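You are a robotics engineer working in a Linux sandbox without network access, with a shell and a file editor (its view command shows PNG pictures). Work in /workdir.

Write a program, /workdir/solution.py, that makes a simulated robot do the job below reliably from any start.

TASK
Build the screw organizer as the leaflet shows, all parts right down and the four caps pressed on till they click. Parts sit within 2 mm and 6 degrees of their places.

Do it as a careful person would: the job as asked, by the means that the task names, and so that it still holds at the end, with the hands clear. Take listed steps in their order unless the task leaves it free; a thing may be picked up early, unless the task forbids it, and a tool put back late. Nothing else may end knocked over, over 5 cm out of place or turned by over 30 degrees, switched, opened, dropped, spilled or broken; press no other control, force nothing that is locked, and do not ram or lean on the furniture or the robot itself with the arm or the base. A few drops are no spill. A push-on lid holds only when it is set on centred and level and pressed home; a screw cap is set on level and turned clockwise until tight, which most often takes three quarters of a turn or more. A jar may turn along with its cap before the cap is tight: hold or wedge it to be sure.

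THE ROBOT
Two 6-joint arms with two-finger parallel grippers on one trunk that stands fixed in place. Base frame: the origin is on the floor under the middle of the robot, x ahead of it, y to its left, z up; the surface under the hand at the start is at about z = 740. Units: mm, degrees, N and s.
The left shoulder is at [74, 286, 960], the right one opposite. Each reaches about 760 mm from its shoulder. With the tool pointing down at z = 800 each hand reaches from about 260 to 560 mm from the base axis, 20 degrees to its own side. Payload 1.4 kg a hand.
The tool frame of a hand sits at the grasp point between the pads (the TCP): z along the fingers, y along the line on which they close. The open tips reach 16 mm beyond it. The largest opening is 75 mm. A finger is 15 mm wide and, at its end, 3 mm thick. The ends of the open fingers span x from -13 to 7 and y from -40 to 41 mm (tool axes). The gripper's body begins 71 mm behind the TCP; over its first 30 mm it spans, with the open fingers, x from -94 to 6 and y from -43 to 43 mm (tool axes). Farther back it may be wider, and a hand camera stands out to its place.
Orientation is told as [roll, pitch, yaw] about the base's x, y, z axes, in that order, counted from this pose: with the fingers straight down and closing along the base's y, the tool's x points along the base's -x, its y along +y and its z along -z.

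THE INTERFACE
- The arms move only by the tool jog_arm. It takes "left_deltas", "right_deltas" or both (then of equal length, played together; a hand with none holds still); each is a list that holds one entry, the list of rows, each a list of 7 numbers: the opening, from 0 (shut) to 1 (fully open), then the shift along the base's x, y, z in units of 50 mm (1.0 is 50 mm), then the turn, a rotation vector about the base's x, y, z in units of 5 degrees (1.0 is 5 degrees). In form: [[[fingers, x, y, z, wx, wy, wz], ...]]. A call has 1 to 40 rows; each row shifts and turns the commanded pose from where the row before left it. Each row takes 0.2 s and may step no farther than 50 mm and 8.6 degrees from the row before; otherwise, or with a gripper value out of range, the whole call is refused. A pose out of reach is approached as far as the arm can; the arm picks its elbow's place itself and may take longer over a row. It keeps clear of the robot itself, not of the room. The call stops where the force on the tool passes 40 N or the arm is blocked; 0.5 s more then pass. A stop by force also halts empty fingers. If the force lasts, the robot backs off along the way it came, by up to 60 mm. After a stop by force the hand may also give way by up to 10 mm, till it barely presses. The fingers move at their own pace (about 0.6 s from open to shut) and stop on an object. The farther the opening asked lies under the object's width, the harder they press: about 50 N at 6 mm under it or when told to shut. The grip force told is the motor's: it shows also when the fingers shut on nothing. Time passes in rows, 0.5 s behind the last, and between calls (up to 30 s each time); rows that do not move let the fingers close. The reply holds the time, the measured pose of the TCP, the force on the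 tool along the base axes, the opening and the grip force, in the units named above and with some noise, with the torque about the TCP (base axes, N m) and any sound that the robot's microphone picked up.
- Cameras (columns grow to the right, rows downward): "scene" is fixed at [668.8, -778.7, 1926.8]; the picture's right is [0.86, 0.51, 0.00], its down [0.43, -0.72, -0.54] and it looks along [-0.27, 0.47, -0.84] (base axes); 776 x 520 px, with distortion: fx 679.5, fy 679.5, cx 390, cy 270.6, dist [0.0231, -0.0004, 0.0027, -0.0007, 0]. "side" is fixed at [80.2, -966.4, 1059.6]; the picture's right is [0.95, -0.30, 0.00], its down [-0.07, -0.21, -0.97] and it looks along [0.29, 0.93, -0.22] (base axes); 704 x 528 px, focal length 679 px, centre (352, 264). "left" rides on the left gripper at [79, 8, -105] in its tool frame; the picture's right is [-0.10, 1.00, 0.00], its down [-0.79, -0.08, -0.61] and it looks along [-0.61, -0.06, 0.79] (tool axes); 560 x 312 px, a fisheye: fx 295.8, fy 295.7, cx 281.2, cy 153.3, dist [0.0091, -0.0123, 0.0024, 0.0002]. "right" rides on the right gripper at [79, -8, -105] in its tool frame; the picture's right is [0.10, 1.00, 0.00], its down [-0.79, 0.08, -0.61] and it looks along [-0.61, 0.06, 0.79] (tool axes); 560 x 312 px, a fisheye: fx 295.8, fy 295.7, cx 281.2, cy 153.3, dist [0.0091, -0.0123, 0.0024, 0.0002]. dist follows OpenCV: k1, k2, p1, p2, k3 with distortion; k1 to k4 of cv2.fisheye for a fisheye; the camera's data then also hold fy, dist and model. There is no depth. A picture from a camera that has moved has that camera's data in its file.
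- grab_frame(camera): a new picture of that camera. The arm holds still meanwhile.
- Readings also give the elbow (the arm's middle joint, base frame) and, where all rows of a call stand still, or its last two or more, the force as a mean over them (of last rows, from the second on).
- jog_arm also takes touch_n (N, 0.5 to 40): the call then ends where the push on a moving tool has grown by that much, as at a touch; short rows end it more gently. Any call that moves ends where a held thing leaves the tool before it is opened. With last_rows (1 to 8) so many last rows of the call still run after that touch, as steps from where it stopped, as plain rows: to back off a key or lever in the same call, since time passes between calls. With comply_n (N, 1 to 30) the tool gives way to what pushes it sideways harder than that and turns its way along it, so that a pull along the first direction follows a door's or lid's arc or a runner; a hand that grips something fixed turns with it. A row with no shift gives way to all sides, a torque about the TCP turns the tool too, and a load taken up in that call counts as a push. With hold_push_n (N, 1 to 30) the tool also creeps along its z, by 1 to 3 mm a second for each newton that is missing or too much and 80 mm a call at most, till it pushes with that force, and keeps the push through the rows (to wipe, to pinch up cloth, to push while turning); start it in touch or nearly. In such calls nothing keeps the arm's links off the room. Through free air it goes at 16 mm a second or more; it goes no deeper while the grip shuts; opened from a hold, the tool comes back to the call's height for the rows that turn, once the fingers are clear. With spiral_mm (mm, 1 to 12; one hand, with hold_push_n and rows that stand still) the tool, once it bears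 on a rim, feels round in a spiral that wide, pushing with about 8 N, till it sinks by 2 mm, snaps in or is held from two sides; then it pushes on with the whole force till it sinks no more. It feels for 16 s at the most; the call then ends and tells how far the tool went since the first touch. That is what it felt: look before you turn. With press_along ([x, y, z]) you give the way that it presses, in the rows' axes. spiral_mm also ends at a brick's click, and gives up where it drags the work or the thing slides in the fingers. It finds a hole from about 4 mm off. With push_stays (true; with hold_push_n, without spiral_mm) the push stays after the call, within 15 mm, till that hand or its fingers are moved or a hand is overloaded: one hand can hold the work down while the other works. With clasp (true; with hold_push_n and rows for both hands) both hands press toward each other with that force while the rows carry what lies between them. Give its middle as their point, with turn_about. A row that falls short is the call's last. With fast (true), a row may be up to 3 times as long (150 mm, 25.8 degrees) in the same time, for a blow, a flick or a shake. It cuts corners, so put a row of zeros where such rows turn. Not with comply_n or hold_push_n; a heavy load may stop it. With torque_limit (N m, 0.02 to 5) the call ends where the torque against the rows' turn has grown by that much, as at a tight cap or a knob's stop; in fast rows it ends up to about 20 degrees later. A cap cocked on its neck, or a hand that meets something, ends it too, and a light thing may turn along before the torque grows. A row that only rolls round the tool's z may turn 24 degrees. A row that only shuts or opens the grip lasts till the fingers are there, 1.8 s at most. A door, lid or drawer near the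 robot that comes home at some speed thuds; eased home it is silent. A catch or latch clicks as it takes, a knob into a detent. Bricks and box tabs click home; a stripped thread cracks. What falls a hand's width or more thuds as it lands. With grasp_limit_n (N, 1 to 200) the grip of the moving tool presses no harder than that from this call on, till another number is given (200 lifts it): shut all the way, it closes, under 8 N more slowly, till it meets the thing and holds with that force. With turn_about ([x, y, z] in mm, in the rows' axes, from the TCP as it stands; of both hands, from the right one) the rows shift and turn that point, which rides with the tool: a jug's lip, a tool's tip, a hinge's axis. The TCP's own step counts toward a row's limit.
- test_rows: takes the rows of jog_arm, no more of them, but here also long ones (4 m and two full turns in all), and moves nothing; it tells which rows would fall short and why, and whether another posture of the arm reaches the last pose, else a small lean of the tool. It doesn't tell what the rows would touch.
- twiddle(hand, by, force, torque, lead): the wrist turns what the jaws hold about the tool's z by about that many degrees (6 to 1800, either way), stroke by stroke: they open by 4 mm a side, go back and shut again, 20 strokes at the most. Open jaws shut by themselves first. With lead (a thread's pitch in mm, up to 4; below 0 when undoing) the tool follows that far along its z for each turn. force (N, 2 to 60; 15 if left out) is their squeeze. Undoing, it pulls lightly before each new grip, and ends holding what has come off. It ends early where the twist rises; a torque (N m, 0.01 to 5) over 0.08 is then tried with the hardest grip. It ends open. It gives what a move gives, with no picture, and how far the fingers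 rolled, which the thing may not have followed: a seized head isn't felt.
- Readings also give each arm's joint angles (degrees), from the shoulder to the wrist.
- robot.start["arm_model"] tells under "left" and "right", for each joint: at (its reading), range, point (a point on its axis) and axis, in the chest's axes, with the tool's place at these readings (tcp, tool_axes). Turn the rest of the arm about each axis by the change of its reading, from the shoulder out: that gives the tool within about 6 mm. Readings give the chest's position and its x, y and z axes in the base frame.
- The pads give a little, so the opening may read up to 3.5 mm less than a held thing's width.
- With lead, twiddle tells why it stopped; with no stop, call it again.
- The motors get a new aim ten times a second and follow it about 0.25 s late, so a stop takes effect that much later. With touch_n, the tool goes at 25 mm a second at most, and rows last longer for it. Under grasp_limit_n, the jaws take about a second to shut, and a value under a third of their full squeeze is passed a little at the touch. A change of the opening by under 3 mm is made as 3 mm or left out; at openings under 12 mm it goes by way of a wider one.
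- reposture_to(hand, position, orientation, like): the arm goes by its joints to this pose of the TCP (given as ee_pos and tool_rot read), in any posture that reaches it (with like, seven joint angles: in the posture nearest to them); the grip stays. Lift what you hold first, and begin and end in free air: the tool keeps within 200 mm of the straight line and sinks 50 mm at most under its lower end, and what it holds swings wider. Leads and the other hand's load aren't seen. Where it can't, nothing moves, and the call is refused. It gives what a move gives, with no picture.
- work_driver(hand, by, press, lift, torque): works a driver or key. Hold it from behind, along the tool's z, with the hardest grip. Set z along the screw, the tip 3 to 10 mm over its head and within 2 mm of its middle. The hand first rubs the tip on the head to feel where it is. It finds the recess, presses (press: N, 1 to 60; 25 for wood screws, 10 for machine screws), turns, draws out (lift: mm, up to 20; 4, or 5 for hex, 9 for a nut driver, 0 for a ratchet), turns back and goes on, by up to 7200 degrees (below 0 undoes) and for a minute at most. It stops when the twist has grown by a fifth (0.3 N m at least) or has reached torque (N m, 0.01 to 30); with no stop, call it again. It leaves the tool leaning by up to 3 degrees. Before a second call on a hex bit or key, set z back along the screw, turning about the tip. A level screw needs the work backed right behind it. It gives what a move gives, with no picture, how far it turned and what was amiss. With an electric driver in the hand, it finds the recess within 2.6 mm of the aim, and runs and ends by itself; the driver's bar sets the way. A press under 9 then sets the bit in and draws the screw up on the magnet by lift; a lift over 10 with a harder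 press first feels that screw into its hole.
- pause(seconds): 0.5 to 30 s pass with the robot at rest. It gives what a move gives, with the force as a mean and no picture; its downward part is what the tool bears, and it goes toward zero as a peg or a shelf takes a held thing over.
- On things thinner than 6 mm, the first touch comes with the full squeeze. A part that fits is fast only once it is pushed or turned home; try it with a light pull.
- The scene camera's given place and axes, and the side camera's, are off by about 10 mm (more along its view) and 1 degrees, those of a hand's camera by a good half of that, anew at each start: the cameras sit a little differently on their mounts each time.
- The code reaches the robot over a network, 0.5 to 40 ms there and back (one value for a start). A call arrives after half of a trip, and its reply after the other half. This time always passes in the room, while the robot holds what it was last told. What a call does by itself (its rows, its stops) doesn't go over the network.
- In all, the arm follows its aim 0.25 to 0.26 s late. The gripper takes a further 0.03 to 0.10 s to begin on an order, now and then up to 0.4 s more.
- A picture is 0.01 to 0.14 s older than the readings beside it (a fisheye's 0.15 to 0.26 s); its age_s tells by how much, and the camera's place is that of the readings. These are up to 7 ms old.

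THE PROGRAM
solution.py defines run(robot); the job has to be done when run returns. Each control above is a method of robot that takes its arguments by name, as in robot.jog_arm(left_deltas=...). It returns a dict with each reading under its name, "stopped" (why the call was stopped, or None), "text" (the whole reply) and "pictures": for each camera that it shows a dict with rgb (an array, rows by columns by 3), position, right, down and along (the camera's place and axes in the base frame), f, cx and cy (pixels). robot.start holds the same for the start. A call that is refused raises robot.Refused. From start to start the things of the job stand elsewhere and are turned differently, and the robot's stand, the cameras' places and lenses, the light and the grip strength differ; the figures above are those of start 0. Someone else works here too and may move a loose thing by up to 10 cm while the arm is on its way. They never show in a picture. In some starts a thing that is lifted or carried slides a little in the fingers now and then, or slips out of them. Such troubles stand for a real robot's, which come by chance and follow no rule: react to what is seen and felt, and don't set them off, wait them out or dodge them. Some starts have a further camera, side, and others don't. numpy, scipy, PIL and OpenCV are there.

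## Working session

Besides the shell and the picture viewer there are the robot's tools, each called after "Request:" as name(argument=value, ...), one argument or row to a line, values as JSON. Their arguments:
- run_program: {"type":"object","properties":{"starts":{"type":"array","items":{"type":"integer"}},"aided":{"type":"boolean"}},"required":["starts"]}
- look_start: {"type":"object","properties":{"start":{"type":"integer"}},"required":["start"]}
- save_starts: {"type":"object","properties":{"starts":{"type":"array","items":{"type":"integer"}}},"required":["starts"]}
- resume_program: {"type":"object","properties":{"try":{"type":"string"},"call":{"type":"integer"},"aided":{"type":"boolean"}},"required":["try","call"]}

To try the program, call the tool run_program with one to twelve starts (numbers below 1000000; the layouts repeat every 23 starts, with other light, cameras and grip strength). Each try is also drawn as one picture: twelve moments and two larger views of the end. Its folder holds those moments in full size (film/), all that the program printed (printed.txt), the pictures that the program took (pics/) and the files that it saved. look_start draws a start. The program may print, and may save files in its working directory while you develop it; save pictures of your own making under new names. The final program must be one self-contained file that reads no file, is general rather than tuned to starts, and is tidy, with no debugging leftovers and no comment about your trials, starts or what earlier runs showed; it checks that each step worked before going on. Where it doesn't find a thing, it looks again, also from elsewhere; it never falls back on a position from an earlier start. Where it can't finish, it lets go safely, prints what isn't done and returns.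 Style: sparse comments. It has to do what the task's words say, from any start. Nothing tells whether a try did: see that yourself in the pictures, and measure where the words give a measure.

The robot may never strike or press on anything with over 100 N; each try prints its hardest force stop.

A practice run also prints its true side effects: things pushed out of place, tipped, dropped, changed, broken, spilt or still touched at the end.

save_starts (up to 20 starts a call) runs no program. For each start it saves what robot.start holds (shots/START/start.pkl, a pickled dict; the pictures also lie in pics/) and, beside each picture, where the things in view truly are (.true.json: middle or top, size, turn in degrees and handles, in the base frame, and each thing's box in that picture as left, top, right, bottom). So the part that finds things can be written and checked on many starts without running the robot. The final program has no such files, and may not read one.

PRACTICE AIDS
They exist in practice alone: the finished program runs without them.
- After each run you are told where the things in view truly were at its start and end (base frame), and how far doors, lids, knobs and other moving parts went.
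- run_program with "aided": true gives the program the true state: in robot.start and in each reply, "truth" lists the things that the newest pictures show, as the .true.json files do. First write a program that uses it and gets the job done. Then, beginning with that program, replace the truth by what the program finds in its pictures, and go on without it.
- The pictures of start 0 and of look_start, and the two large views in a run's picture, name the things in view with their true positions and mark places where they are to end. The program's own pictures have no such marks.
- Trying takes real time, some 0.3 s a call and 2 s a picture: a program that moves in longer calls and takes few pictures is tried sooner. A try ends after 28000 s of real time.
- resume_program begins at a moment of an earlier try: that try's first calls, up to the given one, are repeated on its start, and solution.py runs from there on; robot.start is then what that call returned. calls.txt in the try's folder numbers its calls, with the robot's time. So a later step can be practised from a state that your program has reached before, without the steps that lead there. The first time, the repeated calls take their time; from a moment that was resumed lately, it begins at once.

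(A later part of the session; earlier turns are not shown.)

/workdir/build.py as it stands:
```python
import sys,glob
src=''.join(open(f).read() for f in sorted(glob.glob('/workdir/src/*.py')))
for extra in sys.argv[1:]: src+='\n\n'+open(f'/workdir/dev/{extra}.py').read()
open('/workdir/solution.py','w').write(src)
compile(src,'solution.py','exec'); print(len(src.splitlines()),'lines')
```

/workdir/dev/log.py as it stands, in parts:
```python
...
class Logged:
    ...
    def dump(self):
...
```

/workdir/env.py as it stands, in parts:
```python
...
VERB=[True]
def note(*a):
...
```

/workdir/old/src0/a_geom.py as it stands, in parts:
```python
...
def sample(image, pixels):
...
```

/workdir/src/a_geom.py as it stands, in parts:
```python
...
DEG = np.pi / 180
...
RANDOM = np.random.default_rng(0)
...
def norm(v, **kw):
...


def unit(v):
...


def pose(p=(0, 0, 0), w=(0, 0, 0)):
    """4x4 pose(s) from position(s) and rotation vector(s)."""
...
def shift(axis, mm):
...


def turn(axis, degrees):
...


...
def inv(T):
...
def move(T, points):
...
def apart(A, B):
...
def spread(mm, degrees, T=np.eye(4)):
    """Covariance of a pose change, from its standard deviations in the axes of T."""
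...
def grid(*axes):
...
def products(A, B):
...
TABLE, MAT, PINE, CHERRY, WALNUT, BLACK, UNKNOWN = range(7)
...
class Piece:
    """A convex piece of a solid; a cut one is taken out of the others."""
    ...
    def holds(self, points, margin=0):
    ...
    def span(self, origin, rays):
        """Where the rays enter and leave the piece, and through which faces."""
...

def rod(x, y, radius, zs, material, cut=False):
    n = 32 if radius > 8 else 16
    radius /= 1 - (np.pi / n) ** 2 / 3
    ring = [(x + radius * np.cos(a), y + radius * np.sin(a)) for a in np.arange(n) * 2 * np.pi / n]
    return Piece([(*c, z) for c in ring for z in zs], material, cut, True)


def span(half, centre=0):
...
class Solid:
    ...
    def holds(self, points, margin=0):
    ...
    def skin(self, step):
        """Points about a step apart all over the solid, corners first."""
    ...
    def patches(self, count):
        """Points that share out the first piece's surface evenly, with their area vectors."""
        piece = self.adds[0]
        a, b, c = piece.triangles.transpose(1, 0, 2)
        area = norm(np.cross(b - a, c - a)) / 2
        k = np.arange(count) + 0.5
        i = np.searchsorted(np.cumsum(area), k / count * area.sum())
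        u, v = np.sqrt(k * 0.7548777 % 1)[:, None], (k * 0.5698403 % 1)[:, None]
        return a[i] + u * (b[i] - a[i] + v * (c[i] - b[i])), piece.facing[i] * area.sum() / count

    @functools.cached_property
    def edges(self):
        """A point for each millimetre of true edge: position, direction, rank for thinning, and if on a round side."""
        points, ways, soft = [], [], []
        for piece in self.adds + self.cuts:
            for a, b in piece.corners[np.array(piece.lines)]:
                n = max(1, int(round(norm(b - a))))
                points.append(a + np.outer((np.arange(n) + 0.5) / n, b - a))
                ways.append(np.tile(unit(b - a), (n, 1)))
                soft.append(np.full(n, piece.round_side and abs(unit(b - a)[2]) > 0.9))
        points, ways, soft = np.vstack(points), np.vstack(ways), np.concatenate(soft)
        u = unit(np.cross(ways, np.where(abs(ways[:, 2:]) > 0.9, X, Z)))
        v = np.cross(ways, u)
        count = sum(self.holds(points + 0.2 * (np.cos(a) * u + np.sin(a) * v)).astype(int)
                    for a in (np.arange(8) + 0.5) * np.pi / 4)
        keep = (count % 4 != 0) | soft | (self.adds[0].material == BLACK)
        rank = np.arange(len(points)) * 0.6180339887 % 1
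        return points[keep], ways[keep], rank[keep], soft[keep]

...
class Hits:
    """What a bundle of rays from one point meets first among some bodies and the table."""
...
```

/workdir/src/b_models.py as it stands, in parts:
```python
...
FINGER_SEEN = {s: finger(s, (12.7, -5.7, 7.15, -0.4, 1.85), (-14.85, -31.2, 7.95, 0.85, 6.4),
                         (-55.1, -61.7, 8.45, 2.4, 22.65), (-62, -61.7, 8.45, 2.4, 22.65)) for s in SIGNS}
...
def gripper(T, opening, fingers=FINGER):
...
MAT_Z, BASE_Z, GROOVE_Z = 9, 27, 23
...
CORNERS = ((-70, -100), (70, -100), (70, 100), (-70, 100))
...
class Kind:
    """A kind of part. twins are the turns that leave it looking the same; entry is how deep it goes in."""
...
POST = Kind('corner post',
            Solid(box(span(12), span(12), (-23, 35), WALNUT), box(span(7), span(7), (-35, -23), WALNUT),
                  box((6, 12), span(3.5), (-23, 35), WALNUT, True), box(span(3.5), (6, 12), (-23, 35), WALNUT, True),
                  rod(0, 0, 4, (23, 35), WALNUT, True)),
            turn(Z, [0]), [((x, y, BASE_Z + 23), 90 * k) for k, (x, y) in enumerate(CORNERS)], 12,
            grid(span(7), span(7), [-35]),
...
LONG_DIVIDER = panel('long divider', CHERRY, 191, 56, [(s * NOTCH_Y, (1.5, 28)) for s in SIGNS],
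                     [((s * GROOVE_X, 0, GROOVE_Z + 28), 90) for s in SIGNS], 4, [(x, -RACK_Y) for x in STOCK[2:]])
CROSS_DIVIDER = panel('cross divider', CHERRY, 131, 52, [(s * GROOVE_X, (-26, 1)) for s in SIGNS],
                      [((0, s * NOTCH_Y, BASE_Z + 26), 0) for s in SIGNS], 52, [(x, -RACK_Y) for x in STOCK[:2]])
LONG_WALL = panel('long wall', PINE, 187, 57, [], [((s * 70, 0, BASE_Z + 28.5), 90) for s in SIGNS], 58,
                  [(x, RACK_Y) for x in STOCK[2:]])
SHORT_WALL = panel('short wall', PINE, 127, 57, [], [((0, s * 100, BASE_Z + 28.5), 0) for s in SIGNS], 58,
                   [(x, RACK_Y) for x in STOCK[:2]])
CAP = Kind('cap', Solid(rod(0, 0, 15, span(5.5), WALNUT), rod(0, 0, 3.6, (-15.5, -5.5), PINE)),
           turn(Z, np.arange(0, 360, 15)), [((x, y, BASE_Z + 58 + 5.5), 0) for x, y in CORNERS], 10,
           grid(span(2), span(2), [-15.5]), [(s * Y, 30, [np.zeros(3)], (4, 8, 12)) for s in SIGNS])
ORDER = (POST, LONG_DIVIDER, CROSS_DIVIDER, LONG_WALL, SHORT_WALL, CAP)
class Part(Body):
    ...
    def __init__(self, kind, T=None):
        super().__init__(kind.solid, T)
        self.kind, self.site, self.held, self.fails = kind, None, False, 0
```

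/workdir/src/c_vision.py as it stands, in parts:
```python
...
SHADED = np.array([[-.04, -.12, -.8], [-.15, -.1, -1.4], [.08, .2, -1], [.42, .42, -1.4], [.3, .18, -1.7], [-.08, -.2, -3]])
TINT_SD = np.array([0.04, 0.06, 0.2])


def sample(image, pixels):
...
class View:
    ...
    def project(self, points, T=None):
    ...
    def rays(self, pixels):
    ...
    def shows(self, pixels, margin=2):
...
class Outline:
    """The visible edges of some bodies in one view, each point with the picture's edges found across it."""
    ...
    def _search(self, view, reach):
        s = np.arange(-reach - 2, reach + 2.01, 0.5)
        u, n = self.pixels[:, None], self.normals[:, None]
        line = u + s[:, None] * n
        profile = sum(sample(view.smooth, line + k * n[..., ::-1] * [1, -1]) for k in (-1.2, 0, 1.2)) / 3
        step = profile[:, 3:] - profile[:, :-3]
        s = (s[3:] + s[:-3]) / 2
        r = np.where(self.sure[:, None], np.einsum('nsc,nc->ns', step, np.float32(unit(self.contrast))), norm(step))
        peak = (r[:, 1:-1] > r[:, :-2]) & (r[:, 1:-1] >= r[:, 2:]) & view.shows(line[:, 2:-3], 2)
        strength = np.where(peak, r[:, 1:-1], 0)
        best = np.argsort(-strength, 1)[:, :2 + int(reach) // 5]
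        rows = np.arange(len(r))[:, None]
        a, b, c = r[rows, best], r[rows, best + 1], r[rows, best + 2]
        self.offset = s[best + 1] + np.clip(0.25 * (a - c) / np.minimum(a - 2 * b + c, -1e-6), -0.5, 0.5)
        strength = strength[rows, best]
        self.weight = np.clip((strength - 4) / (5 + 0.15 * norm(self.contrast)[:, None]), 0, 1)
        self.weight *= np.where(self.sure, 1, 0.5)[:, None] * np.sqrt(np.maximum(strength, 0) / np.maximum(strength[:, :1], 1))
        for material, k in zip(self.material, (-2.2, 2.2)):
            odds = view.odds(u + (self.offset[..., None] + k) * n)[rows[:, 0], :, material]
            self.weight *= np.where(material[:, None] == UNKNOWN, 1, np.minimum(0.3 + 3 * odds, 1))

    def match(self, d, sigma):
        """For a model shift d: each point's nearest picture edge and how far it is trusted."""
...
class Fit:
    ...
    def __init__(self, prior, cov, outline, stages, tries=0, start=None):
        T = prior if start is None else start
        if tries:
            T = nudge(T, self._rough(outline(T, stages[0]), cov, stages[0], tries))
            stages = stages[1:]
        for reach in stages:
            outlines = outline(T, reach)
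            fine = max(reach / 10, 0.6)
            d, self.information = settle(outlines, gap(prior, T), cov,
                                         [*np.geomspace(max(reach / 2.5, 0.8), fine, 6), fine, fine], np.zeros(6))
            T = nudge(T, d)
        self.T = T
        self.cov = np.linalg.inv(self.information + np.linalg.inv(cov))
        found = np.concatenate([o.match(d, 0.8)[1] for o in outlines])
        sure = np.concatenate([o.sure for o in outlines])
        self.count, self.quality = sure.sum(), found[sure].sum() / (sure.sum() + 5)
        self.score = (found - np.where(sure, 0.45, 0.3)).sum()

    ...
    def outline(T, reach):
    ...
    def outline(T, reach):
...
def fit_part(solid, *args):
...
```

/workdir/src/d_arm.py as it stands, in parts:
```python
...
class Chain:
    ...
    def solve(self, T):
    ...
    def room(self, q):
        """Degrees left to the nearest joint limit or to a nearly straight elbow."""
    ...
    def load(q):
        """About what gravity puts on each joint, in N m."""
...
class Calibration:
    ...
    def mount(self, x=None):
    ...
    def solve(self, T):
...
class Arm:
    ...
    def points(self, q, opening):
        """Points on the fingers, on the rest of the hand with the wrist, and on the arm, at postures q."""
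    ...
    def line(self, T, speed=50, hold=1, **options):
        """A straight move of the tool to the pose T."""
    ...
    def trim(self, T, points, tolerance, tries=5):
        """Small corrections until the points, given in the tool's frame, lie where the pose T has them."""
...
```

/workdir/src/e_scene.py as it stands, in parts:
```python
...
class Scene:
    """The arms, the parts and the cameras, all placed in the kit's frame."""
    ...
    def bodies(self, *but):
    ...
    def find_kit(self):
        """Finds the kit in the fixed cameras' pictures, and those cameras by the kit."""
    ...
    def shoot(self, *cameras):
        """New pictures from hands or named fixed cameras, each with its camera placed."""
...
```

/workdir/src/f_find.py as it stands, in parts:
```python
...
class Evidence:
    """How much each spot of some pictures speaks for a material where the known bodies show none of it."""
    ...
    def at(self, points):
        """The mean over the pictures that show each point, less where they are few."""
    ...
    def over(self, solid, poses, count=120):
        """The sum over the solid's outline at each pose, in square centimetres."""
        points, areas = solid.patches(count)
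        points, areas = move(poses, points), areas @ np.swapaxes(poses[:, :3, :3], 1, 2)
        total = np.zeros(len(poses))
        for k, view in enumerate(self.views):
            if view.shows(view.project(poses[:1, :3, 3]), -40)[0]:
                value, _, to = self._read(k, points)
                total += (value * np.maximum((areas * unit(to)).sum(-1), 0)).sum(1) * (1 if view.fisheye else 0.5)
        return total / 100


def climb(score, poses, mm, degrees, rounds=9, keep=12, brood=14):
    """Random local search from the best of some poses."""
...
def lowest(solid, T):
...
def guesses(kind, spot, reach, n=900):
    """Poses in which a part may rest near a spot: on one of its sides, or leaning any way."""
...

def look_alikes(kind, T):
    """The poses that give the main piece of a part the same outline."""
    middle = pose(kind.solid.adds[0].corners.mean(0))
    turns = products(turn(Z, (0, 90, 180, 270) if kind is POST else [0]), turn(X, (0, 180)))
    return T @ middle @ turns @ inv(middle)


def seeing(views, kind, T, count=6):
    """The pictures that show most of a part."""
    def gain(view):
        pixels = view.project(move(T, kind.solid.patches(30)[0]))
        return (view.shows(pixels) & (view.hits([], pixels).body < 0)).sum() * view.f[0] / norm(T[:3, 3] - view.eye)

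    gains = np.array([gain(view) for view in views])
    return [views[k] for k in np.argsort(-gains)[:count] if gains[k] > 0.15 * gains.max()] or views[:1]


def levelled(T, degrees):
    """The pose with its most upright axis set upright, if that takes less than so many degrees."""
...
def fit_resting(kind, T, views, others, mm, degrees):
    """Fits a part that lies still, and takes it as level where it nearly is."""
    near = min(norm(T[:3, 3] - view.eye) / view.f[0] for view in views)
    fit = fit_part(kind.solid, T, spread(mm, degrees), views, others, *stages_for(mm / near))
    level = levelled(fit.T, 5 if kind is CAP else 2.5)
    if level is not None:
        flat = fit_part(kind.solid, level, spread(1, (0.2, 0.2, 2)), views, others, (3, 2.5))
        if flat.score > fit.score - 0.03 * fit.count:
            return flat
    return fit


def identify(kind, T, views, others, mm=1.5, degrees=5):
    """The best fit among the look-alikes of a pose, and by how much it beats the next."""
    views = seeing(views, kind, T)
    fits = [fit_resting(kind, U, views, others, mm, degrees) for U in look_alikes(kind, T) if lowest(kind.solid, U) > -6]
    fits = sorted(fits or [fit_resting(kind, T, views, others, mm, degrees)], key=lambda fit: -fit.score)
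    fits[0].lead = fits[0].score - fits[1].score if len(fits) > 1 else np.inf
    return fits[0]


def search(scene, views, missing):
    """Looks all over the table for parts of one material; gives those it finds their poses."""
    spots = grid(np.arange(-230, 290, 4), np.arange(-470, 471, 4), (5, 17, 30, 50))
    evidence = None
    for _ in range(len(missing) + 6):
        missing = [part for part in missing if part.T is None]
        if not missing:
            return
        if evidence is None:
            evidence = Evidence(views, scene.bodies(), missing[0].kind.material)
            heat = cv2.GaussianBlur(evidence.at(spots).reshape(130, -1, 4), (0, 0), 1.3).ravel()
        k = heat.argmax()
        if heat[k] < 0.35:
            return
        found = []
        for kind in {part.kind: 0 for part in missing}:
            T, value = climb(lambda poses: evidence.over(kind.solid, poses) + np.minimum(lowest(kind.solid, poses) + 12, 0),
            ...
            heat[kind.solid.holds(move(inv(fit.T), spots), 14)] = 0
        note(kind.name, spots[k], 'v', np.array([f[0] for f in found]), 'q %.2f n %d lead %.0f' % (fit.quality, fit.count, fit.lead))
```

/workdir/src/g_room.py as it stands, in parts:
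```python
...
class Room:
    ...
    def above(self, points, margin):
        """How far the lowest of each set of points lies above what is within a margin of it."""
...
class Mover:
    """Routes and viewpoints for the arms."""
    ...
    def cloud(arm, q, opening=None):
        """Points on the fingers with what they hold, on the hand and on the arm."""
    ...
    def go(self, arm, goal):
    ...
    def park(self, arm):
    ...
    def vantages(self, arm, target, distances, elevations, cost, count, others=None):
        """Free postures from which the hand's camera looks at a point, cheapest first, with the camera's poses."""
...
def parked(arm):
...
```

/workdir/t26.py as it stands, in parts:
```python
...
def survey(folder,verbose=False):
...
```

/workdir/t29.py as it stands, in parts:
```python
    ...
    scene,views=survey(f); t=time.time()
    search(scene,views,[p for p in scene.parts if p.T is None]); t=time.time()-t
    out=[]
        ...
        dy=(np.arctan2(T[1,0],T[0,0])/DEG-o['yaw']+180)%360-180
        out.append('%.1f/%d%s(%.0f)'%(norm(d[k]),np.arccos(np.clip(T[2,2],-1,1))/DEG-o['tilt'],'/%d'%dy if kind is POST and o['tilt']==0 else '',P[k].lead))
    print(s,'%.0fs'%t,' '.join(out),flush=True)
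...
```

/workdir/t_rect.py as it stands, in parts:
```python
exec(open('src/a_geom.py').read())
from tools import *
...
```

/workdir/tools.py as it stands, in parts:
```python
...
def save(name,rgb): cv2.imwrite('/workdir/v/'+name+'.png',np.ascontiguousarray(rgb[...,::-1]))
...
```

```bash
cd /workdir && cat > t30.py <<'EOF'
from t26 import *
VERB[0]=False
rows=[]
for s,c in [a.split(':') for a in sys.argv[1:]]:
    scene,views=survey(glob.glob(f'runs/00[78]_start{s}')[-1]); c=np.array(eval(c),float)
    Ts=pickle.load(open(f'v/found{s}.pkl','rb'))[0]
    for p,T in zip(scene.parts,Ts): p.T=T
    near=[p for p in scene.parts if p.T is not None and norm(p.T[:3,3]-c)<25]
    row=[]
    for v in seeing(views,CAP,pose(c),6):
        u=v.project(c[None])[0]; r=int(48*v.f[0]/norm(v.eye-c)); k=130/r
        M=np.array([[k,0,130-k*u[0]],[0,k,130-k*u[1]]]); im=cv2.warpAffine(np.clip(v.smooth*1.3,0,255).astype(np.uint8),M,(260,260),flags=cv2.INTER_CUBIC)
        if near:
            o=Outline(v,near,scene.bodies(*near),v.eye,2,1); w=o.match(np.zeros(6),.8)[1]
            for p,ww in zip(o.pixels@M[:,:2].T+M[:,2],w): cv2.circle(im,tuple(np.round(p).astype(int)),1,(0,255,0) if ww>.5 else (255,0,255),-1)
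        row.append(im)
    rows.append(np.hstack(row+[np.zeros_like(im)]*(6-len(row))))
save('a',np.vstack(rows))
EOF
python t30.py 20:137,-82,11 21:121,-127,11 13:-125,-161,11 22:-125,-151,11 13:-42,406,44 3:178,295,35
```

```text
(no output)
```

View /workdir/v/a.png

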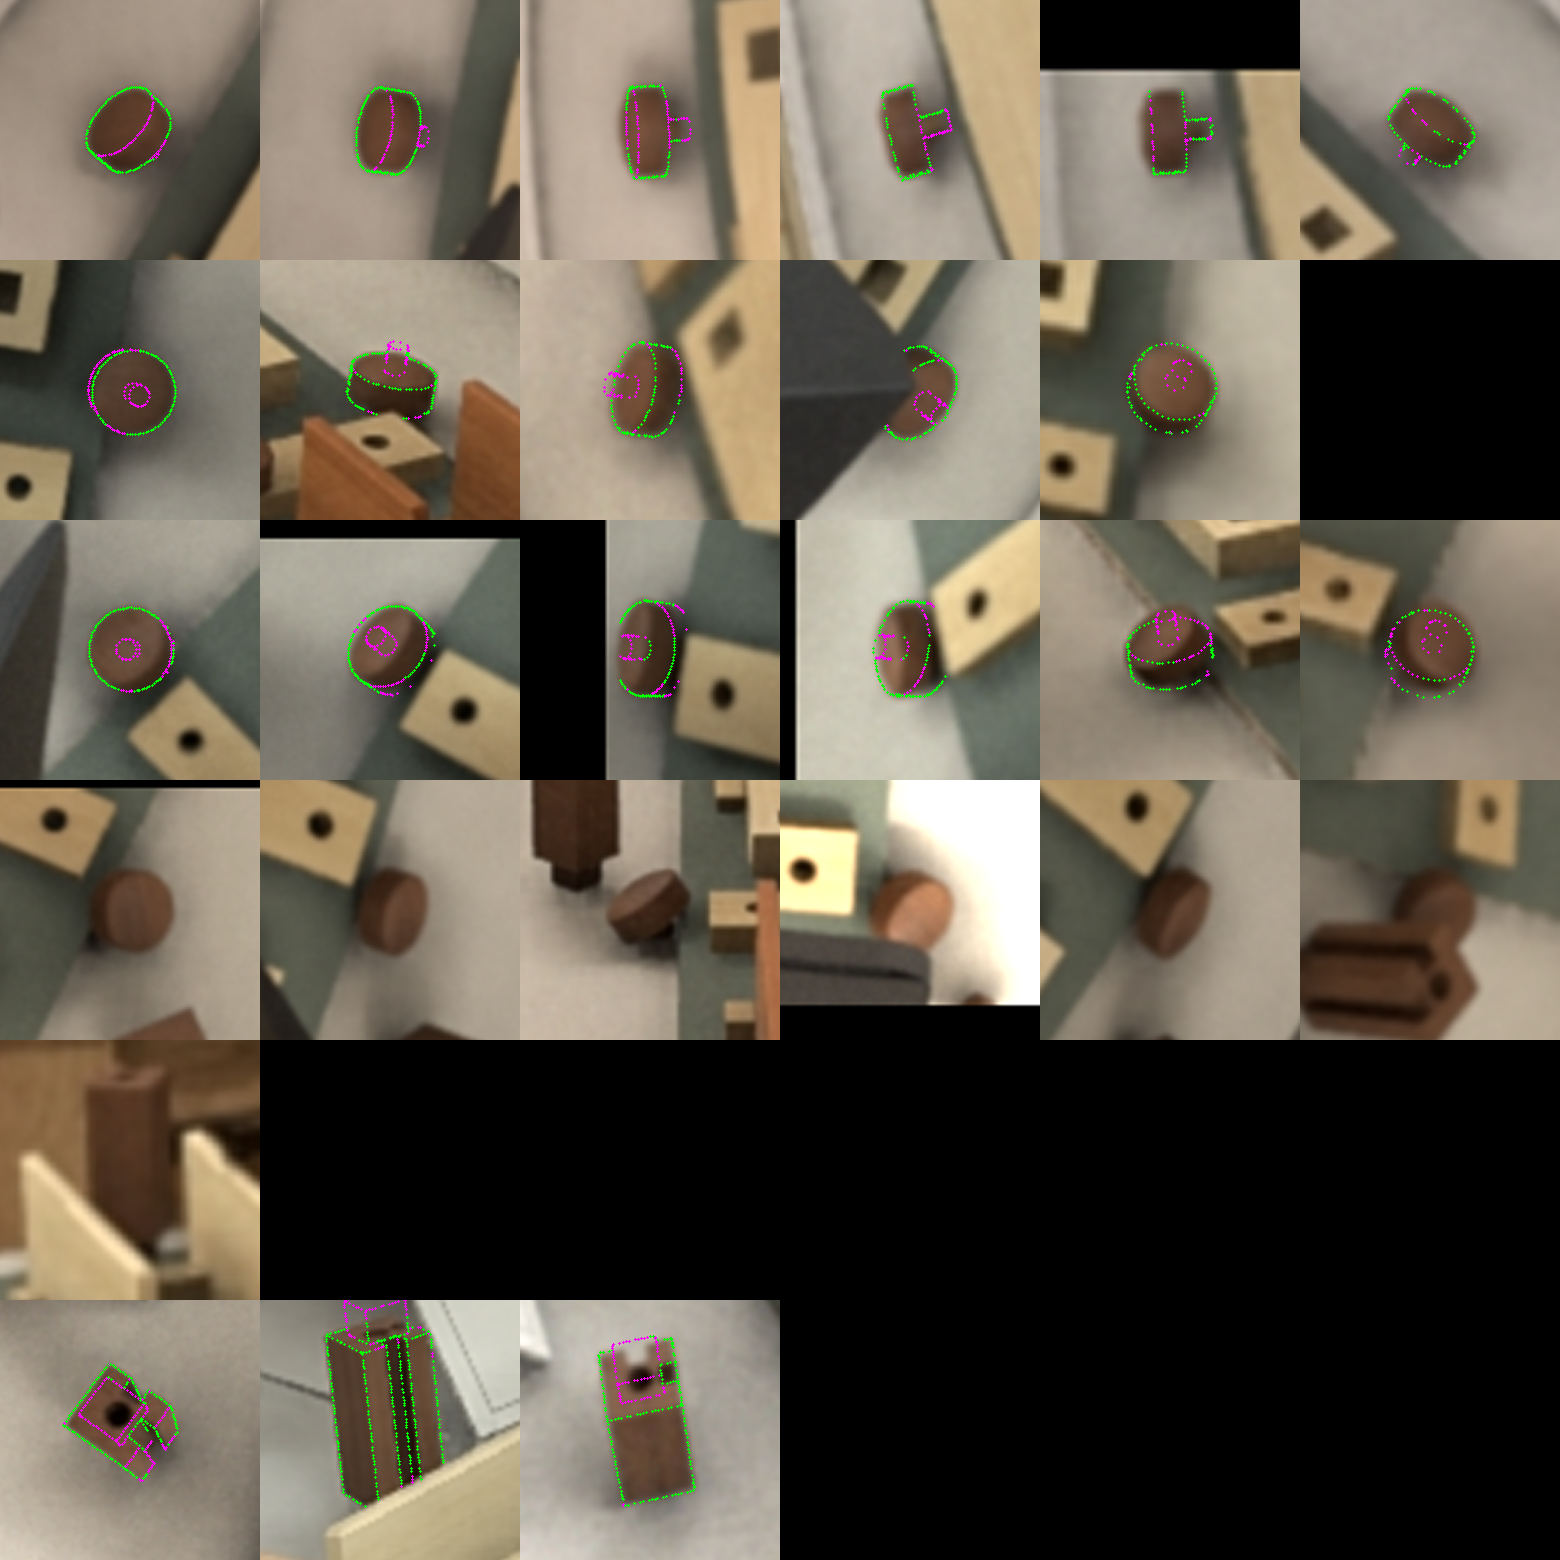

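```bash
cd /workdir && cat > t31.py <<'EOF'
from t26 import *
VERB[0]=False
data=[]
for s in (20,7,17,2,10,3):
    scene,views=survey(f'runs/007_start{s}')
    Ts=pickle.load(open(f'v/found{s}.pkl','rb'))[0]
    for p,T in zip(scene.parts,Ts): p.T=T
    for p in scene.parts:
        if p.kind is CAP and p.T is not None: data.append([p.T@shift(Z,1),seeing(views,CAP,p.T,6),scene.bodies(p)])
def ring(r,z): return [(r*1.003*np.cos(a),r*1.003*np.sin(a),z) for a in np.arange(32)*np.pi/16]
def cap(R,h,r,H,pr,L): return Solid(Piece(ring(R,-7)+ring(R,h-7)+ring(r,H-7),WALNUT,round_side=True),rod(0,0,pr,(-7-L,-7),WALNUT))
def ev(x,keep=False):
    S=cap(*x); tot=0; n=0; zs=[]
    for d in data:
        f=fit_part(S,d[0],spread(1.5,4),d[1],d[2],(4,2.5)); tot+=f.score; n+=f.count
        if keep: d[0]=f.T; zs.append((np.arccos(f.T[2,2])/DEG,*move(f.T,S.corners)[:,2][[move(f.T,S.corners)[:,2].argmin(),move(f.T,S.corners)[:,2].argmax()]]))
    if keep: print(np.array(zs).T)
    return tot,n
x=np.array([15,11,11,14,3.6,8.]); best=ev(x,True); print(best)
for it in range(2):
    for k,st in enumerate([.3,1,1.5,.7,.4,1]):
        for sg in (1,-1):
            while True:
                y=x.copy(); y[k]+=sg*st/(1+it)
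                if y[1]>y[3]-.3: break
                v=ev(y)
                if v[0]<=best[0]: break
                x,best=y,v
    print(x,best); ev(x,True)
EOF
python t31.py
```

```text
[[ 33.2    1.75  39.27   3.24   1.38   1.35   2.24  33.12 179.53   2.25   1.18   2.68   3.93   1.42   1.14   1.49   2.98   2.62  36.75  51.13   0.86  26.87  21.16
    1.15]
 [  7.76  10.41  -2.08  -0.15  11.34  11.    10.41  -1.79   0.26  10.91  -1.05  10.25  -0.68  -1.12  10.87   8.55  10.64  10.26  -1.8   -2.05  10.64  -0.88   8.8
   10.6 ]
 [ 34.17  32.84  25.44  22.64  33.69  33.33  32.96  24.63  22.38  33.47  21.25  32.91  22.27  21.23  33.15  30.92  33.37  32.91  25.02  28.26  32.85  25.35  34.59
   32.89]]
(np.float64(1814.6468259569635), np.int64(7554))
[14.7 11.  11.  14.   3.2  8. ] (np.float64(1819.4976022752348), np.int64(7624))
[[ 32.16   1.05  38.8    2.56   1.17   1.25   1.8   32.49 178.41   2.29   0.83   1.83   2.86   0.85   2.35   0.87   2.87   1.21  36.79  48.91   0.69  23.63  22.14
    1.53]
 [  8.07  10.37  -1.66   0.09  11.18  10.89  10.4   -1.63   0.03  10.8   -0.98  10.26  -0.53  -1.09  10.61   8.72  10.57  10.41  -1.58  -1.94  10.51  -0.84   8.93
   10.48]
 [ 34.28  32.63  25.37  22.7   33.47  33.19  32.84  24.57  22.42  33.35  21.22  32.7   22.15  21.12  33.17  30.93  33.26  32.71  25.06  27.52  32.68  25.02  34.67
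   32.85]]
[14.7  11.5  11.75 13.65  3.6   7.5 ] (np.float64(1920.249349009625), np.int64(7907))
[[ 31.81   0.65  39.03   2.34   1.72   1.05   1.85  31.72 178.47   1.7    0.78   1.99   2.42   0.97   1.54   1.93   2.61   1.19  35.78  42.56   0.71  16.55  22.24
    0.8 ]
 [  7.78  10.72  -1.76   0.02  11.37  11.06  10.6   -1.65   0.6   10.94  -0.83  10.41  -0.41  -0.99  10.74   8.55  10.85  10.57  -1.62  -1.53  10.8   -1.04   8.66
   10.72]
 [ 33.88  32.04  25.72  21.79  32.97  32.48  32.24  24.42  22.15  32.54  20.53  32.08  21.37  20.42  32.3   30.21  32.67  32.03  24.95  26.85  32.14  23.61  34.05
   32.08]]
```

```bash
cd /workdir && python - <<'EOF'
p='src/a_geom.py'; s=open(p).read()
s=s.replace('''def rod(x, y, radius, zs, material, cut=False):
    n = 32 if radius > 8 else 16
    radius /= 1 - (np.pi / n) ** 2 / 3
    ring = [(x + radius * np.cos(a), y + radius * np.sin(a)) for a in np.arange(n) * 2 * np.pi / n]
    return Piece([(*c, z) for c in ring for z in zs], material, cut, True)
''','''def rod(x, y, radii, zs, material, cut=False):
    n = 32 if np.max(radii) > 8 else 16
    rings = zip(np.broadcast_to(radii, len(zs)) / (1 - (np.pi / n) ** 2 / 3), zs)
    return Piece([(x + r * np.cos(a), y + r * np.sin(a), z) for r, z in rings for a in np.arange(n) * 2 * np.pi / n],
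                 material, cut, True)
''')
s=s.replace("abs(unit(b - a)[2]) > 0.9))","abs(unit(b - a)[2]) > 0.1))")
s=s.replace('''        """Points that share out the first piece's surface evenly, with their area vectors."""
        piece = self.adds[0]
        a, b, c = piece.triangles.transpose(1, 0, 2)
''','''        """Points that share out the surface evenly, with their area vectors."""
        a, b, c = np.vstack([p.triangles for p in self.adds]).transpose(1, 0, 2)
''')
s=s.replace('''        return a[i] + u * (b[i] - a[i] + v * (c[i] - b[i])), piece.facing[i] * area.sum() / count
''','''        points, facing = a[i] + u * (b[i] - a[i] + v * (c[i] - b[i])), np.vstack([p.facing for p in self.adds])[i]
        outside = ~self.holds(points + 0.2 * facing)
        return points[outside], facing[outside] * area.sum() / count
''')
open(p,'w').write(s)
p='src/b_models.py'; s=open(p).read()
s=s.replace('''CAP = Kind('cap', Solid(rod(0, 0, 15, span(5.5), WALNUT), rod(0, 0, 3.6, (-15.5, -5.5), PINE)),
           turn(Z, np.arange(0, 360, 15)), [((x, y, BASE_Z + 58 + 5.5), 0) for x, y in CORNERS], 10,
           grid(span(2), span(2), [-15.5]),''','''CAP = Kind('cap', Solid(rod(0, 0, (15, 15, 11.5), (-6, 5, 8), WALNUT), rod(0, 0, 3.3, (-14, -6), WALNUT)),
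           turn(Z, np.arange(0, 360, 15)), [((x, y, BASE_Z + 58 + 6), 0) for x, y in CORNERS], 8,
           grid(span(2), span(2), [-14]),''')
open(p,'w').write(s)
EOF
cat > t32.py <<'EOF'
from t26 import *
VERB[0]=False
data=[]
for s in (20,7,17,2,1):
    scene,views=survey(f'runs/007_start{s}')
    Ts=pickle.load(open(f'v/found{s}.pkl','rb'))[0]
    for p,T in zip(scene.parts,Ts): p.T=T
    base=[v.smooth.copy() for v in views]
    for g in (1,1.6,2.2):
        out=[]
        for v,b in zip(views,base): v.lin=(b/120)**g*120/g
        import types
        for kinds in ((POST,),(LONG_WALL,SHORT_WALL),(LONG_DIVIDER,CROSS_DIVIDER)):
          R=[]
          for p in scene.parts:
            if p.kind in kinds:
              for v in views[2:]:
                o=Outline(v,[p],scene.bodies(p),v.eye,2.5,1.5)
                t,w=o.match(np.zeros(6),1.0); ok=(w>.6)&o.sure&(abs(o.contrast.mean(1))>40)
                if not ok.any(): continue
                ss=np.arange(-3,3.01,.25); prof=sample(v.lin,(o.pixels+t[:,None]*o.normals)[ok,None]+ss[:,None]*o.normals[ok,None]).mean(2)
                d=np.maximum(np.diff(prof,axis=1)*np.sign(o.contrast.mean(1))[ok,None],0)**2
                cen=(d*(ss[1:]+ss[:-1])/2).sum(1)/(d.sum(1)+1e-9)
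                R+=list((t[ok]+cen)*np.sign(o.contrast.mean(1))[ok])
          out.append('%.2f (%d)'%(np.mean(R),len(R)))
        print(s,g,out)
EOF
python t32.py
```

```text
20 1 ['-0.27 (989)', '-0.23 (1772)', '-0.16 (450)']
20 1.6 ['-0.07 (989)', '-0.12 (1772)', '-0.01 (450)']
20 2.2 ['0.10 (989)', '-0.03 (1772)', '0.11 (450)']
7 1 ['-0.23 (1272)', '0.20 (1724)', '-0.03 (368)']
7 1.6 ['-0.05 (1272)', '0.32 (1724)', '0.05 (368)']
7 2.2 ['0.09 (1272)', '0.43 (1724)', '0.13 (368)']
17 1 ['0.04 (621)', '0.25 (1532)', '-0.34 (424)']
17 1.6 ['0.18 (621)', '0.36 (1532)', '-0.25 (424)']
17 2.2 ['0.29 (621)', '0.46 (1532)', '-0.18 (424)']
2 1 ['-0.23 (812)', '0.31 (1440)', '-0.15 (343)']
2 1.6 ['-0.06 (812)', '0.45 (1440)', '-0.01 (343)']
2 2.2 ['0.08 (812)', '0.57 (1440)', '0.11 (343)']
1 1 ['-0.17 (1006)', '0.08 (1604)', '-0.29 (326)']
1 1.6 ['-0.00 (1006)', '0.23 (1604)', '-0.18 (326)']
1 2.2 ['0.14 (1006)', '0.35 (1604)', '-0.08 (326)']
```

```bash
cd /workdir && python - <<'EOF'
p='src/c_vision.py'; s=open(p).read()
s=s.replace('''        step = profile[:, 3:] - profile[:, :-3]
''','''        if reach <= 5:
            level = profile.mean(1, keepdims=True) + 1
            profile = level * (profile / level) ** GAMMA / GAMMA
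        step = profile[:, 3:] - profile[:, :-3]
''')
s=s.replace('''TINT_SD = np.array([0.04, 0.06, 0.2])
''','''TINT_SD = np.array([0.04, 0.06, 0.2])
GAMMA = 1.6
''')
open(p,'w').write(s)
p='src/f_find.py'; s=open(p).read()
a=s.index('def look_alikes'); b=s.index('def seeing')
s=s[:a]+'''def look_alikes(kind, T):
    """The poses that give a part nearly the same outline."""
    flips = [np.eye(4)] + [shift(Z, 2 * c[2]) @ turn(X, 180) for c in (kind.solid.adds[0].corners.mean(0), np.zeros(3))]
    if kind is POST:
        return T @ products(np.array(flips + [shift(Z, 8)]), turn(Z, (0, 90, 180, 270)))
    return T @ np.array(flips[:2])


'''+s[b:]
a=s.index('def identify'); b=s.index('def search')
s=s[:a]+'''def identify(kind, T, views, others, room, mm=1.5, degrees=5):
    """The best fit among the look-alikes of a pose; its lead is by how much it beats any that lies otherwise."""
    views, fits = seeing(views, kind, T), []
    for U in look_alikes(kind, T):
        U = shift(Z, max(-lowest(kind.solid, U), 0)) @ U
        fit = fit_resting(kind, U, views, others, mm, degrees)
        floating = room.above(move(fit.T, kind.solid.skin(4)), 2)
        fit.score -= 0.02 * fit.count * np.clip(max(floating, -lowest(kind.solid, fit.T)) - 2, 0, 8)
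        fits.append(fit)
    best = max(fits, key=lambda fit: fit.score)
    rivals = [fit.score for fit in fits if apart(fit.T @ kind.twins, best.T)[1].min() > 40]
    best.lead = best.score - max(rivals, default=-np.inf)
    return best


def search(scene, views, missing, room):
    """Looks all over the table for parts of one material; gives those it finds their poses."""
    xs, ys = np.arange(-230, 290, 4), np.arange(-470, 471, 4)
    spots = grid(xs, ys, (5, 17, 30, 50))
    evidence = Evidence(views, scene.bodies(), missing[0].kind.material)
    heat = cv2.GaussianBlur(evidence.at(spots).reshape(len(xs), len(ys), -1), (0, 0), 1.3).ravel()
    for _ in range(len(missing) + 6):
        missing, k = [part for part in missing if part.T is None], heat.argmax()
        if not missing or heat[k] < 0.35:
            return
        found = {}
        for kind in ORDER:
            if any(part.kind is kind for part in missing):
                found[kind] = max((climb(lambda poses: evidence.over(kind.solid, poses),
                                         guesses(kind, spots[k], kind.solid.radius / 3), 4, 12) for _ in range(2)),
                                  key=lambda option: option[1])
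        kind = max(found, key=lambda kind: found[kind][1])
        T, value = found[kind]
        heat[norm(spots[:, :2] - spots[k, :2]) < 15] = 0
        if value < 4:
            continue
        fit = identify(kind, T, views, scene.bodies(), room)
        note(kind.name, spots[k], 'v', np.array([f[1] for f in found.values()]), 'q %.2f n %d lead %.0f' % (fit.quality, fit.count, fit.lead))
        if fit.quality > 0.35:
            next(part for part in missing if part.kind is kind).settle(fit, views)
            heat[kind.solid.holds(move(inv(fit.T), spots), 14)] = 0
'''
s=s.replace("        return total / 100\n","        return total / 100 + 2 * np.minimum(lowest(solid, poses) + 1, 0)\n")
open(p,'w').write(s)
p='src/b_models.py'; s=open(p).read()
s=s.replace('''        self.kind, self.site, self.held, self.fails = kind, None, False, 0
''','''        self.kind, self.site, self.held, self.fails = kind, None, False, 0
        self.views, self.certain = [], T is not None

    def settle(self, fit, views):
        """Takes the pose found in some pictures."""
        self.T, self.views = fit.T, seeing(views, self.kind, fit.T)
        self.certain = fit.quality > 0.55 and fit.lead > 22 and len(self.views) > 1
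''')
open(p,'w').write(s)
EOF
cat > src/j_look.py <<'EOF'


# ---------------------------------------------------------------- looking round

class Looker:
    """Takes the hand cameras to where they see what is not yet known well enough."""

    SPOTS = grid(np.arange(-190, 191, 31.6), np.arange(-420, 421, 30), [25])

    def __init__(self, scene, mover):
        self.scene, self.mover = scene, mover

    def _clear(self, arm, cameras, points):
        """For each camera pose, how well it shows each point: 0 if out of view or behind the hand."""
        lens = arm.lens
        pixels = grid(*[np.arange(4, n, 8) for n in lens.size[::-1]])[:, ::-1]
        lens.T = shift(Z, 1000) @ arm.model.mount()
        mask = Hits(gripper(shift(Z, 1000), arm.opening, FINGER_SEEN), lens.eye, lens.rays(pixels)).body < 0
        mask = cv2.erode(np.float32(mask).reshape(-1, len(range(4, lens.size[0], 8))), np.ones((3, 3)))
        pixels = lens.project(points, cameras)
        sharp = np.minimum(300 / norm(points - cameras[:, None, :3, 3]), 1.1) ** 2
        return sample(mask, pixels / 8 - 0.5) * lens.shows(pixels, 15) * sharp

    def _shown(self, arm, cameras):
        shown = self._clear(arm, cameras, self.SPOTS)
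        for row, eye in zip(shown, cameras[:, :3, 3]):
            row *= Hits(self.scene.bodies(), eye, unit(self.SPOTS - eye)).depth > norm(self.SPOTS - eye) - 15
        return shown

    def sweep(self, arm, need, count):
        """Pictures that cover the arm's side of the table; need tells how much each spot still wants one."""
        views, own = [], np.clip(self.SPOTS[:, 1] * arm.side / 100 + 0.8, 0.1, 1)
        for _ in range(count):
            want = need * own
            options = [self.mover.vantages(arm, self.SPOTS[k], (230, 400), (40, 90), lambda q, cameras: RANDOM.random(len(q)), 10)
                       for k in RANDOM.choice(len(want), 5, p=want ** 2 / (want @ want))]
            q, cameras = (np.concatenate(column) for column in zip(*options))
            if not len(q):
                continue
            shown = self._shown(arm, cameras)
            kit = self._clear(arm, cameras, grid((-100, 0, 100), np.arange(-350, 351, 70), [20])).sum(1)
            k = np.argmax(shown @ want * np.minimum(kit / 8, 1) / (4 + norm(q - arm.q)))
            self.mover.go(arm, q[k])
            view, = self.scene.shoot(arm)
            note('sweep', arm.hand, q[k] / DEG, 'err', (arm.q - q[k]) / DEG, 'q %.2f n %d' % (view.fit.quality, view.fit.count), view.placed)
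            if view.placed:
                views.append(view)
                need *= 1 - 0.6 * shown[k]
                arm.asked = 0
        return views

    def find_missing(self, count=3):
        """Sweeps the table until every part is found."""
        scene, views, need = self.scene, [], np.ones(len(self.SPOTS))
        for _ in range(4):
            for arm in scene.arms:
                if arm.part is None:
                    views += self.sweep(arm, need, count)
                    self.mover.park(arm)
            views += scene.shoot(*scene.mounts)
            for material in (WALNUT, CHERRY, PINE):
                missing = [part for part in scene.parts if part.T is None and part.kind.material == material]
                if missing:
                    search(scene, views, missing, self.mover.room())
            for part in scene.parts:
                if part.T is not None and not part.certain:
                    self.inspect(part)
            if all(part.T is not None for part in scene.parts):
                return
            count = 2

    def close_up(self, part, earlier):
        """A picture of a part from nearby and from a new side, by whichever free hand gets the better one."""
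        spot, options = move(part.T, part.solid.centre), []
        points = move(part.T, part.solid.patches(30)[0])
        sides = unit(np.array([view.eye for view in earlier if view.fisheye] + [spot + Z]) - spot)

        def cost(q, cameras):
            to = cameras[:, :3, 3] - spot
            return norm(to) / 120 + 2 * (unit(to) @ sides.T).max(1) ** 3

        for arm in self.scene.arms:
            if arm.part is None:
                q, cameras = self.mover.vantages(arm, spot, (170 + part.solid.radius / 2, 380), (25, 75), cost, 25,
                                                 np.vstack(self.mover.cloud(arm.other, parked(arm.other))))
                for posture, price, eye in zip(q, cost(q, cameras), cameras[:, :3, 3]):
                    hits = Hits(self.scene.bodies(part), eye, unit(points - eye))
                    options.append((price + 4 * np.mean(hits.depth < norm(points - eye) - 2), arm, posture))
        if not options:
            return []
        _, arm, posture = min(options, key=lambda option: option[0])
        self.mover.go(arm, posture)
        return [view for view in self.scene.shoot(arm) if view.placed]

    def inspect(self, part):
        """Looks closer until it is clear how a part lies; forgets it if it is not there."""
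        fresh = []
        for _ in range(4):
            fresh += self.close_up(part, fresh + part.views[:1])
            if not fresh:
                continue
            views, others, kind = seeing(fresh + part.views, part.kind, part.T), self.scene.bodies(part), part.kind
            evidence = Evidence(views, others, kind.material)
            T, _ = climb(lambda poses: evidence.over(kind.solid, poses), guesses(kind, part.T[:3, 3], 8), 4, 12)
            fit = max((identify(kind, U, views, others, self.mover.room(part)) for U in (part.T, T)), key=lambda fit: fit.score)
            part.settle(fit, views)
            note('inspect', kind.name, fit.T[:3, 3], 'q %.2f n %d lead %.0f' % (fit.quality, fit.count, fit.lead))
            if part.certain:
                return
        if not fresh or fit.quality < 0.4:
            part.T = None
EOF
cat > dev/survey.py <<'EOF'
def run(robot):
    robot=Logged(robot); out=[]
    try:
        scene=Scene(robot); mover=Mover(scene); looker=Looker(scene,mover)
        scene.find_kit()
        for arm in scene.arms: mover.park(arm)
        looker.find_missing()
        print('found',sum(p.T is not None for p in scene.parts),sum(p.certain for p in scene.parts),robot.t)
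        pickle.dump(([p.T for p in scene.parts],[(a.model.x,a.model.P,a.model.kit) for a in scene.arms]),open('found.pkl','wb'))
        arm=scene.arms[1]; arm.asked=30
        for x,y,tilt in ((0,-30,15),(-70,-100,0)):
            T=pose([x,y,130])@turn(Y,180-tilt); q=arm.model.solve(T)
            if arm.chain.room(q)<5: continue
            mover.go(arm,q)
            keys=np.array([[0,0,50.],[20,0,50],[-20,0,50]])
            for d in ((0,0,0),(0,0,-20),(0,0,-4),(0,0,-3),(.6,0,0),(0,.6,0),(-.6,0,0),(0,0,4),(0,0,-4)):
                T=pose(d)@T
                if norm(np.array(d))>1: arm.line(T,25)
                errs=[]
                for k in range(5):
                    errs.append((move(arm.tool,keys)-move(T,keys))[0])
                    if arm.trim(T,keys,.25,1)<.25 : errs.append((move(arm.tool,keys)-move(T,keys))[0]); break
                note(d,*errs)
    finally: robot.dump()
EOF
sed -i 's/search(scene,views,\[p for p in scene.parts if p.T is None\])/search(scene,views,[p for p in scene.parts if p.T is None],Mover(scene).room())/; s/P\[k\].lead/P[k].certain/' t29.py; python t29.py q; python build.py log survey
```

```text
1 13s 0.6/0/0(1) 0.7/0/0(1) 0.7/0/0(1) 0.4/0/0(1) 0.8/0(0) 1.3/-2(0) 0.2/0(0) 0.8/0(0)
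10 17s 0.7/0/0(1) 0.6/0/0(1) 0.4/0/0(1) MISSING[171. 238.  35.] 0.7/1(1) 4.8/174(0) 3.2/164(0) 2.5/0(0)
13 15s MISSING[-42. 406.  44.] 0.3/0/0(1) 0.7/0/0(0) 2.6/0/-161(0) 1.3/2(0) 0.5/0(0) 1.2/16(0) 1.1/0(1)
17 15s 0.5/0(0) 1.0/0(1) 0.6/0/0(1) 0.3/0/0(1) 0.4/0(1) 1.3/19(0) 4.7/179(0) 1.1/0(0)
2 12s 0.4/0/0(1) 0.7/0(1) 0.7/0/0(1) 0.6/0/0(1) 0.3/0(1) 0.5/0(0) 4.9/179(0) 1.0/0(0)
20 14s 0.5/0/0(1) 0.4/0/0(1) 0.4/0/0(1) 0.5/0/0(1) 0.4/0(1) 4.2/113(0) 4.8/179(0) 1.7/4(1)
21 15s MISSING[-54. 402.  44.] 0.6/0/0(1) 0.5/0/-1(1) 0.5/0/0(1) 1.1/2(0) 0.3/4(1) 5.0/179(0) 0.7/1(0)
22 18s 0.3/0/0(1) 0.6/0/0(1) 0.3/0/0(0) 0.4/0(1) MISSING[-125. -151.   11.] 0.2/0(0) 4.9/179(0) 0.7/0(0)
3 13s 0.5/0/0(1) 0.4/0(0) 0.4/0/0(1) 0.7/0/0(1) 0.3/0(1) 4.8/129(0) 1.1/6(0) 1.6/12(0)
7 15s 0.8/0/0(1) 1.0/0/0(1) 0.6/0/0(1) 0.7/0/0(1) 0.5/0(0) 0.2/0(0) 4.1/144(0) 2.6/-14(1)
1571 lines
```

```bash
cd /workdir && python - <<'EOF'
p='src/f_find.py'; s=open(p).read()
s=s.replace('''    level = levelled(fit.T, 5 if kind is CAP else 2.5)
    if level is not None:
        flat = fit_part(kind.solid, level, spread(1, (0.2, 0.2, 2)), views, others, (3, 2.5))
        if flat.score > fit.score - 0.03 * fit.count:''','''    level = levelled(fit.T, 25 if kind is CAP else 4)
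    if level is not None:
        flat = fit_part(kind.solid, level, spread(1.2, (0.2, 0.2, 2)), views, others, (5, 3, 2.5))
        if flat.score > fit.score - 0.04 * fit.count:''')
s=s.replace('''        fits.append(fit)
''','''        fit.score -= 0.1 * fit.count * (kind is CAP and fit.T[2, 2] < 0)
        fits.append(fit)
''')
open(p,'w').write(s)
p='src/c_vision.py'; s=open(p).read()
s=s.replace("np.where(sure, 0.45, 0.3)","np.where(sure, 0.45, 0.2)")
open(p,'w').write(s)
EOF
python t29.py v runs/007_start22 runs/007_start10 runs/007_start17; python build.py log survey
```

```text
corner post [-30. 210.  50.] v [85.87 59.82] q 0.59 n 585 lead 86
cap [  86. -170.   30.] v [28.61 69.46] q 0.64 n 380 lead 60
cap [ -30. -166.   30.] v [ 5.09 65.7 ] q 0.68 n 392 lead 62
corner post [146. 182.  17.] v [86.88 54.15] q 0.76 n 585 lead 48
corner post [-126. -150.    5.] v [76.47 62.21] q 0.73 n 609 lead 71
cap [  30. -166.   30.] v [28.42 58.66] q 0.68 n 348 lead 35
corner post [146. 306.  17.] v [40.16 31.64] q 0.68 n 242 lead 4
cap [-22. 246.  17.] v [58.63] q 0.28 n 25 lead 24
cap [  2. 470.  30.] v [18.56] q 0.23 n 10 lead 2
cap [  6. 446.  50.] v [18.4] q 0.19 n 20 lead 3
cap [-14. 230.   5.] v [59.05] q 0.22 n 64 lead 18
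cap [134. 154.  30.] v [52.54] q 0.35 n 31 lead 18
22 20s 0.3/0/0(1) 0.6/0/0(1) 0.3/0/0(0) 0.4/0(1) MISSING[-125. -151.   11.] 0.2/0(1) 0.9/0(1) 0.6/0(1)
cap [ -30. -166.   30.] v [21.83 71.86] q 0.72 n 406 lead 45
corner post [-146.  -26.   30.] v [121.63  80.96] q 0.76 n 626 lead 64
cap [  30. -170.   17.] v [14.67 87.19] q 0.74 n 397 lead 44
cap [ 130. -146.   17.] v [-16.82  46.88] q 0.52 n 361 lead 79
cap [-134. -218.   17.] v [-12.55  42.78] q 0.59 n 354 lead 57
corner post [-150.  366.   17.] v [52.15] q 0.71 n 384 lead 54
corner post [126. 262.  30.] v [61.16] q 0.23 n 166 lead 7
corner post [130. 246.  30.] v [59.13] q 0.70 n 347 lead 27
corner post [170. 238.   5.] v [56.07] q 0.27 n 84 lead 0
corner post [270. 414.  50.] v [25.58] q 0.08 n 10 lead 1
corner post [286. 430.  50.] v [25.78] q 0.01 n 12 lead 6
corner post [286. 446.  30.] v [26.38] q 0.12 n 8 lead 7
corner post [234. 414.  50.] v [22.53] q 0.16 n 41 lead 3
corner post [250. 442.  30.] v [25.57] q 0.09 n 7 lead 9
10 18s 0.7/0/0(1) 0.5/0/0(1) 0.4/0/0(1) MISSING[171. 238.  35.] 1.3/-33(1) 0.2/0(1) 1.0/0(1) 2.0/1(0)
corner post [-178.  322.    5.] v [103.52  65.46] q 0.76 n 721 lead 38
cap [ -30. -166.   30.] v [31.17 59.14] q 0.74 n 353 lead 57
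corner post [-46. 214.  30.] v [91.48 58.05] q 0.61 n 757 lead 17
cap [-170. -238.    5.] v [-3.   52.03] q 0.79 n 350 lead 8
cap [ 134. -142.   17.] v [-3.09 40.68] q 0.73 n 282 lead 50
cap [  30. -166.   30.] v [ 6.04 39.08] q 0.76 n 247 lead 17
corner post [126. 194.  30.] v [58.57] q 0.66 n 385 lead 44
corner post [174. 282.  30.] v [40.59] q 0.64 n 234 lead 62
17 16s 0.5/0(0) 1.0/0(1) 0.6/0/0(1) 0.3/0/0(1) 4.7/-179(0) 0.3/0(1) 1.0/0(0) 1.0/0(1)
1572 lines
```

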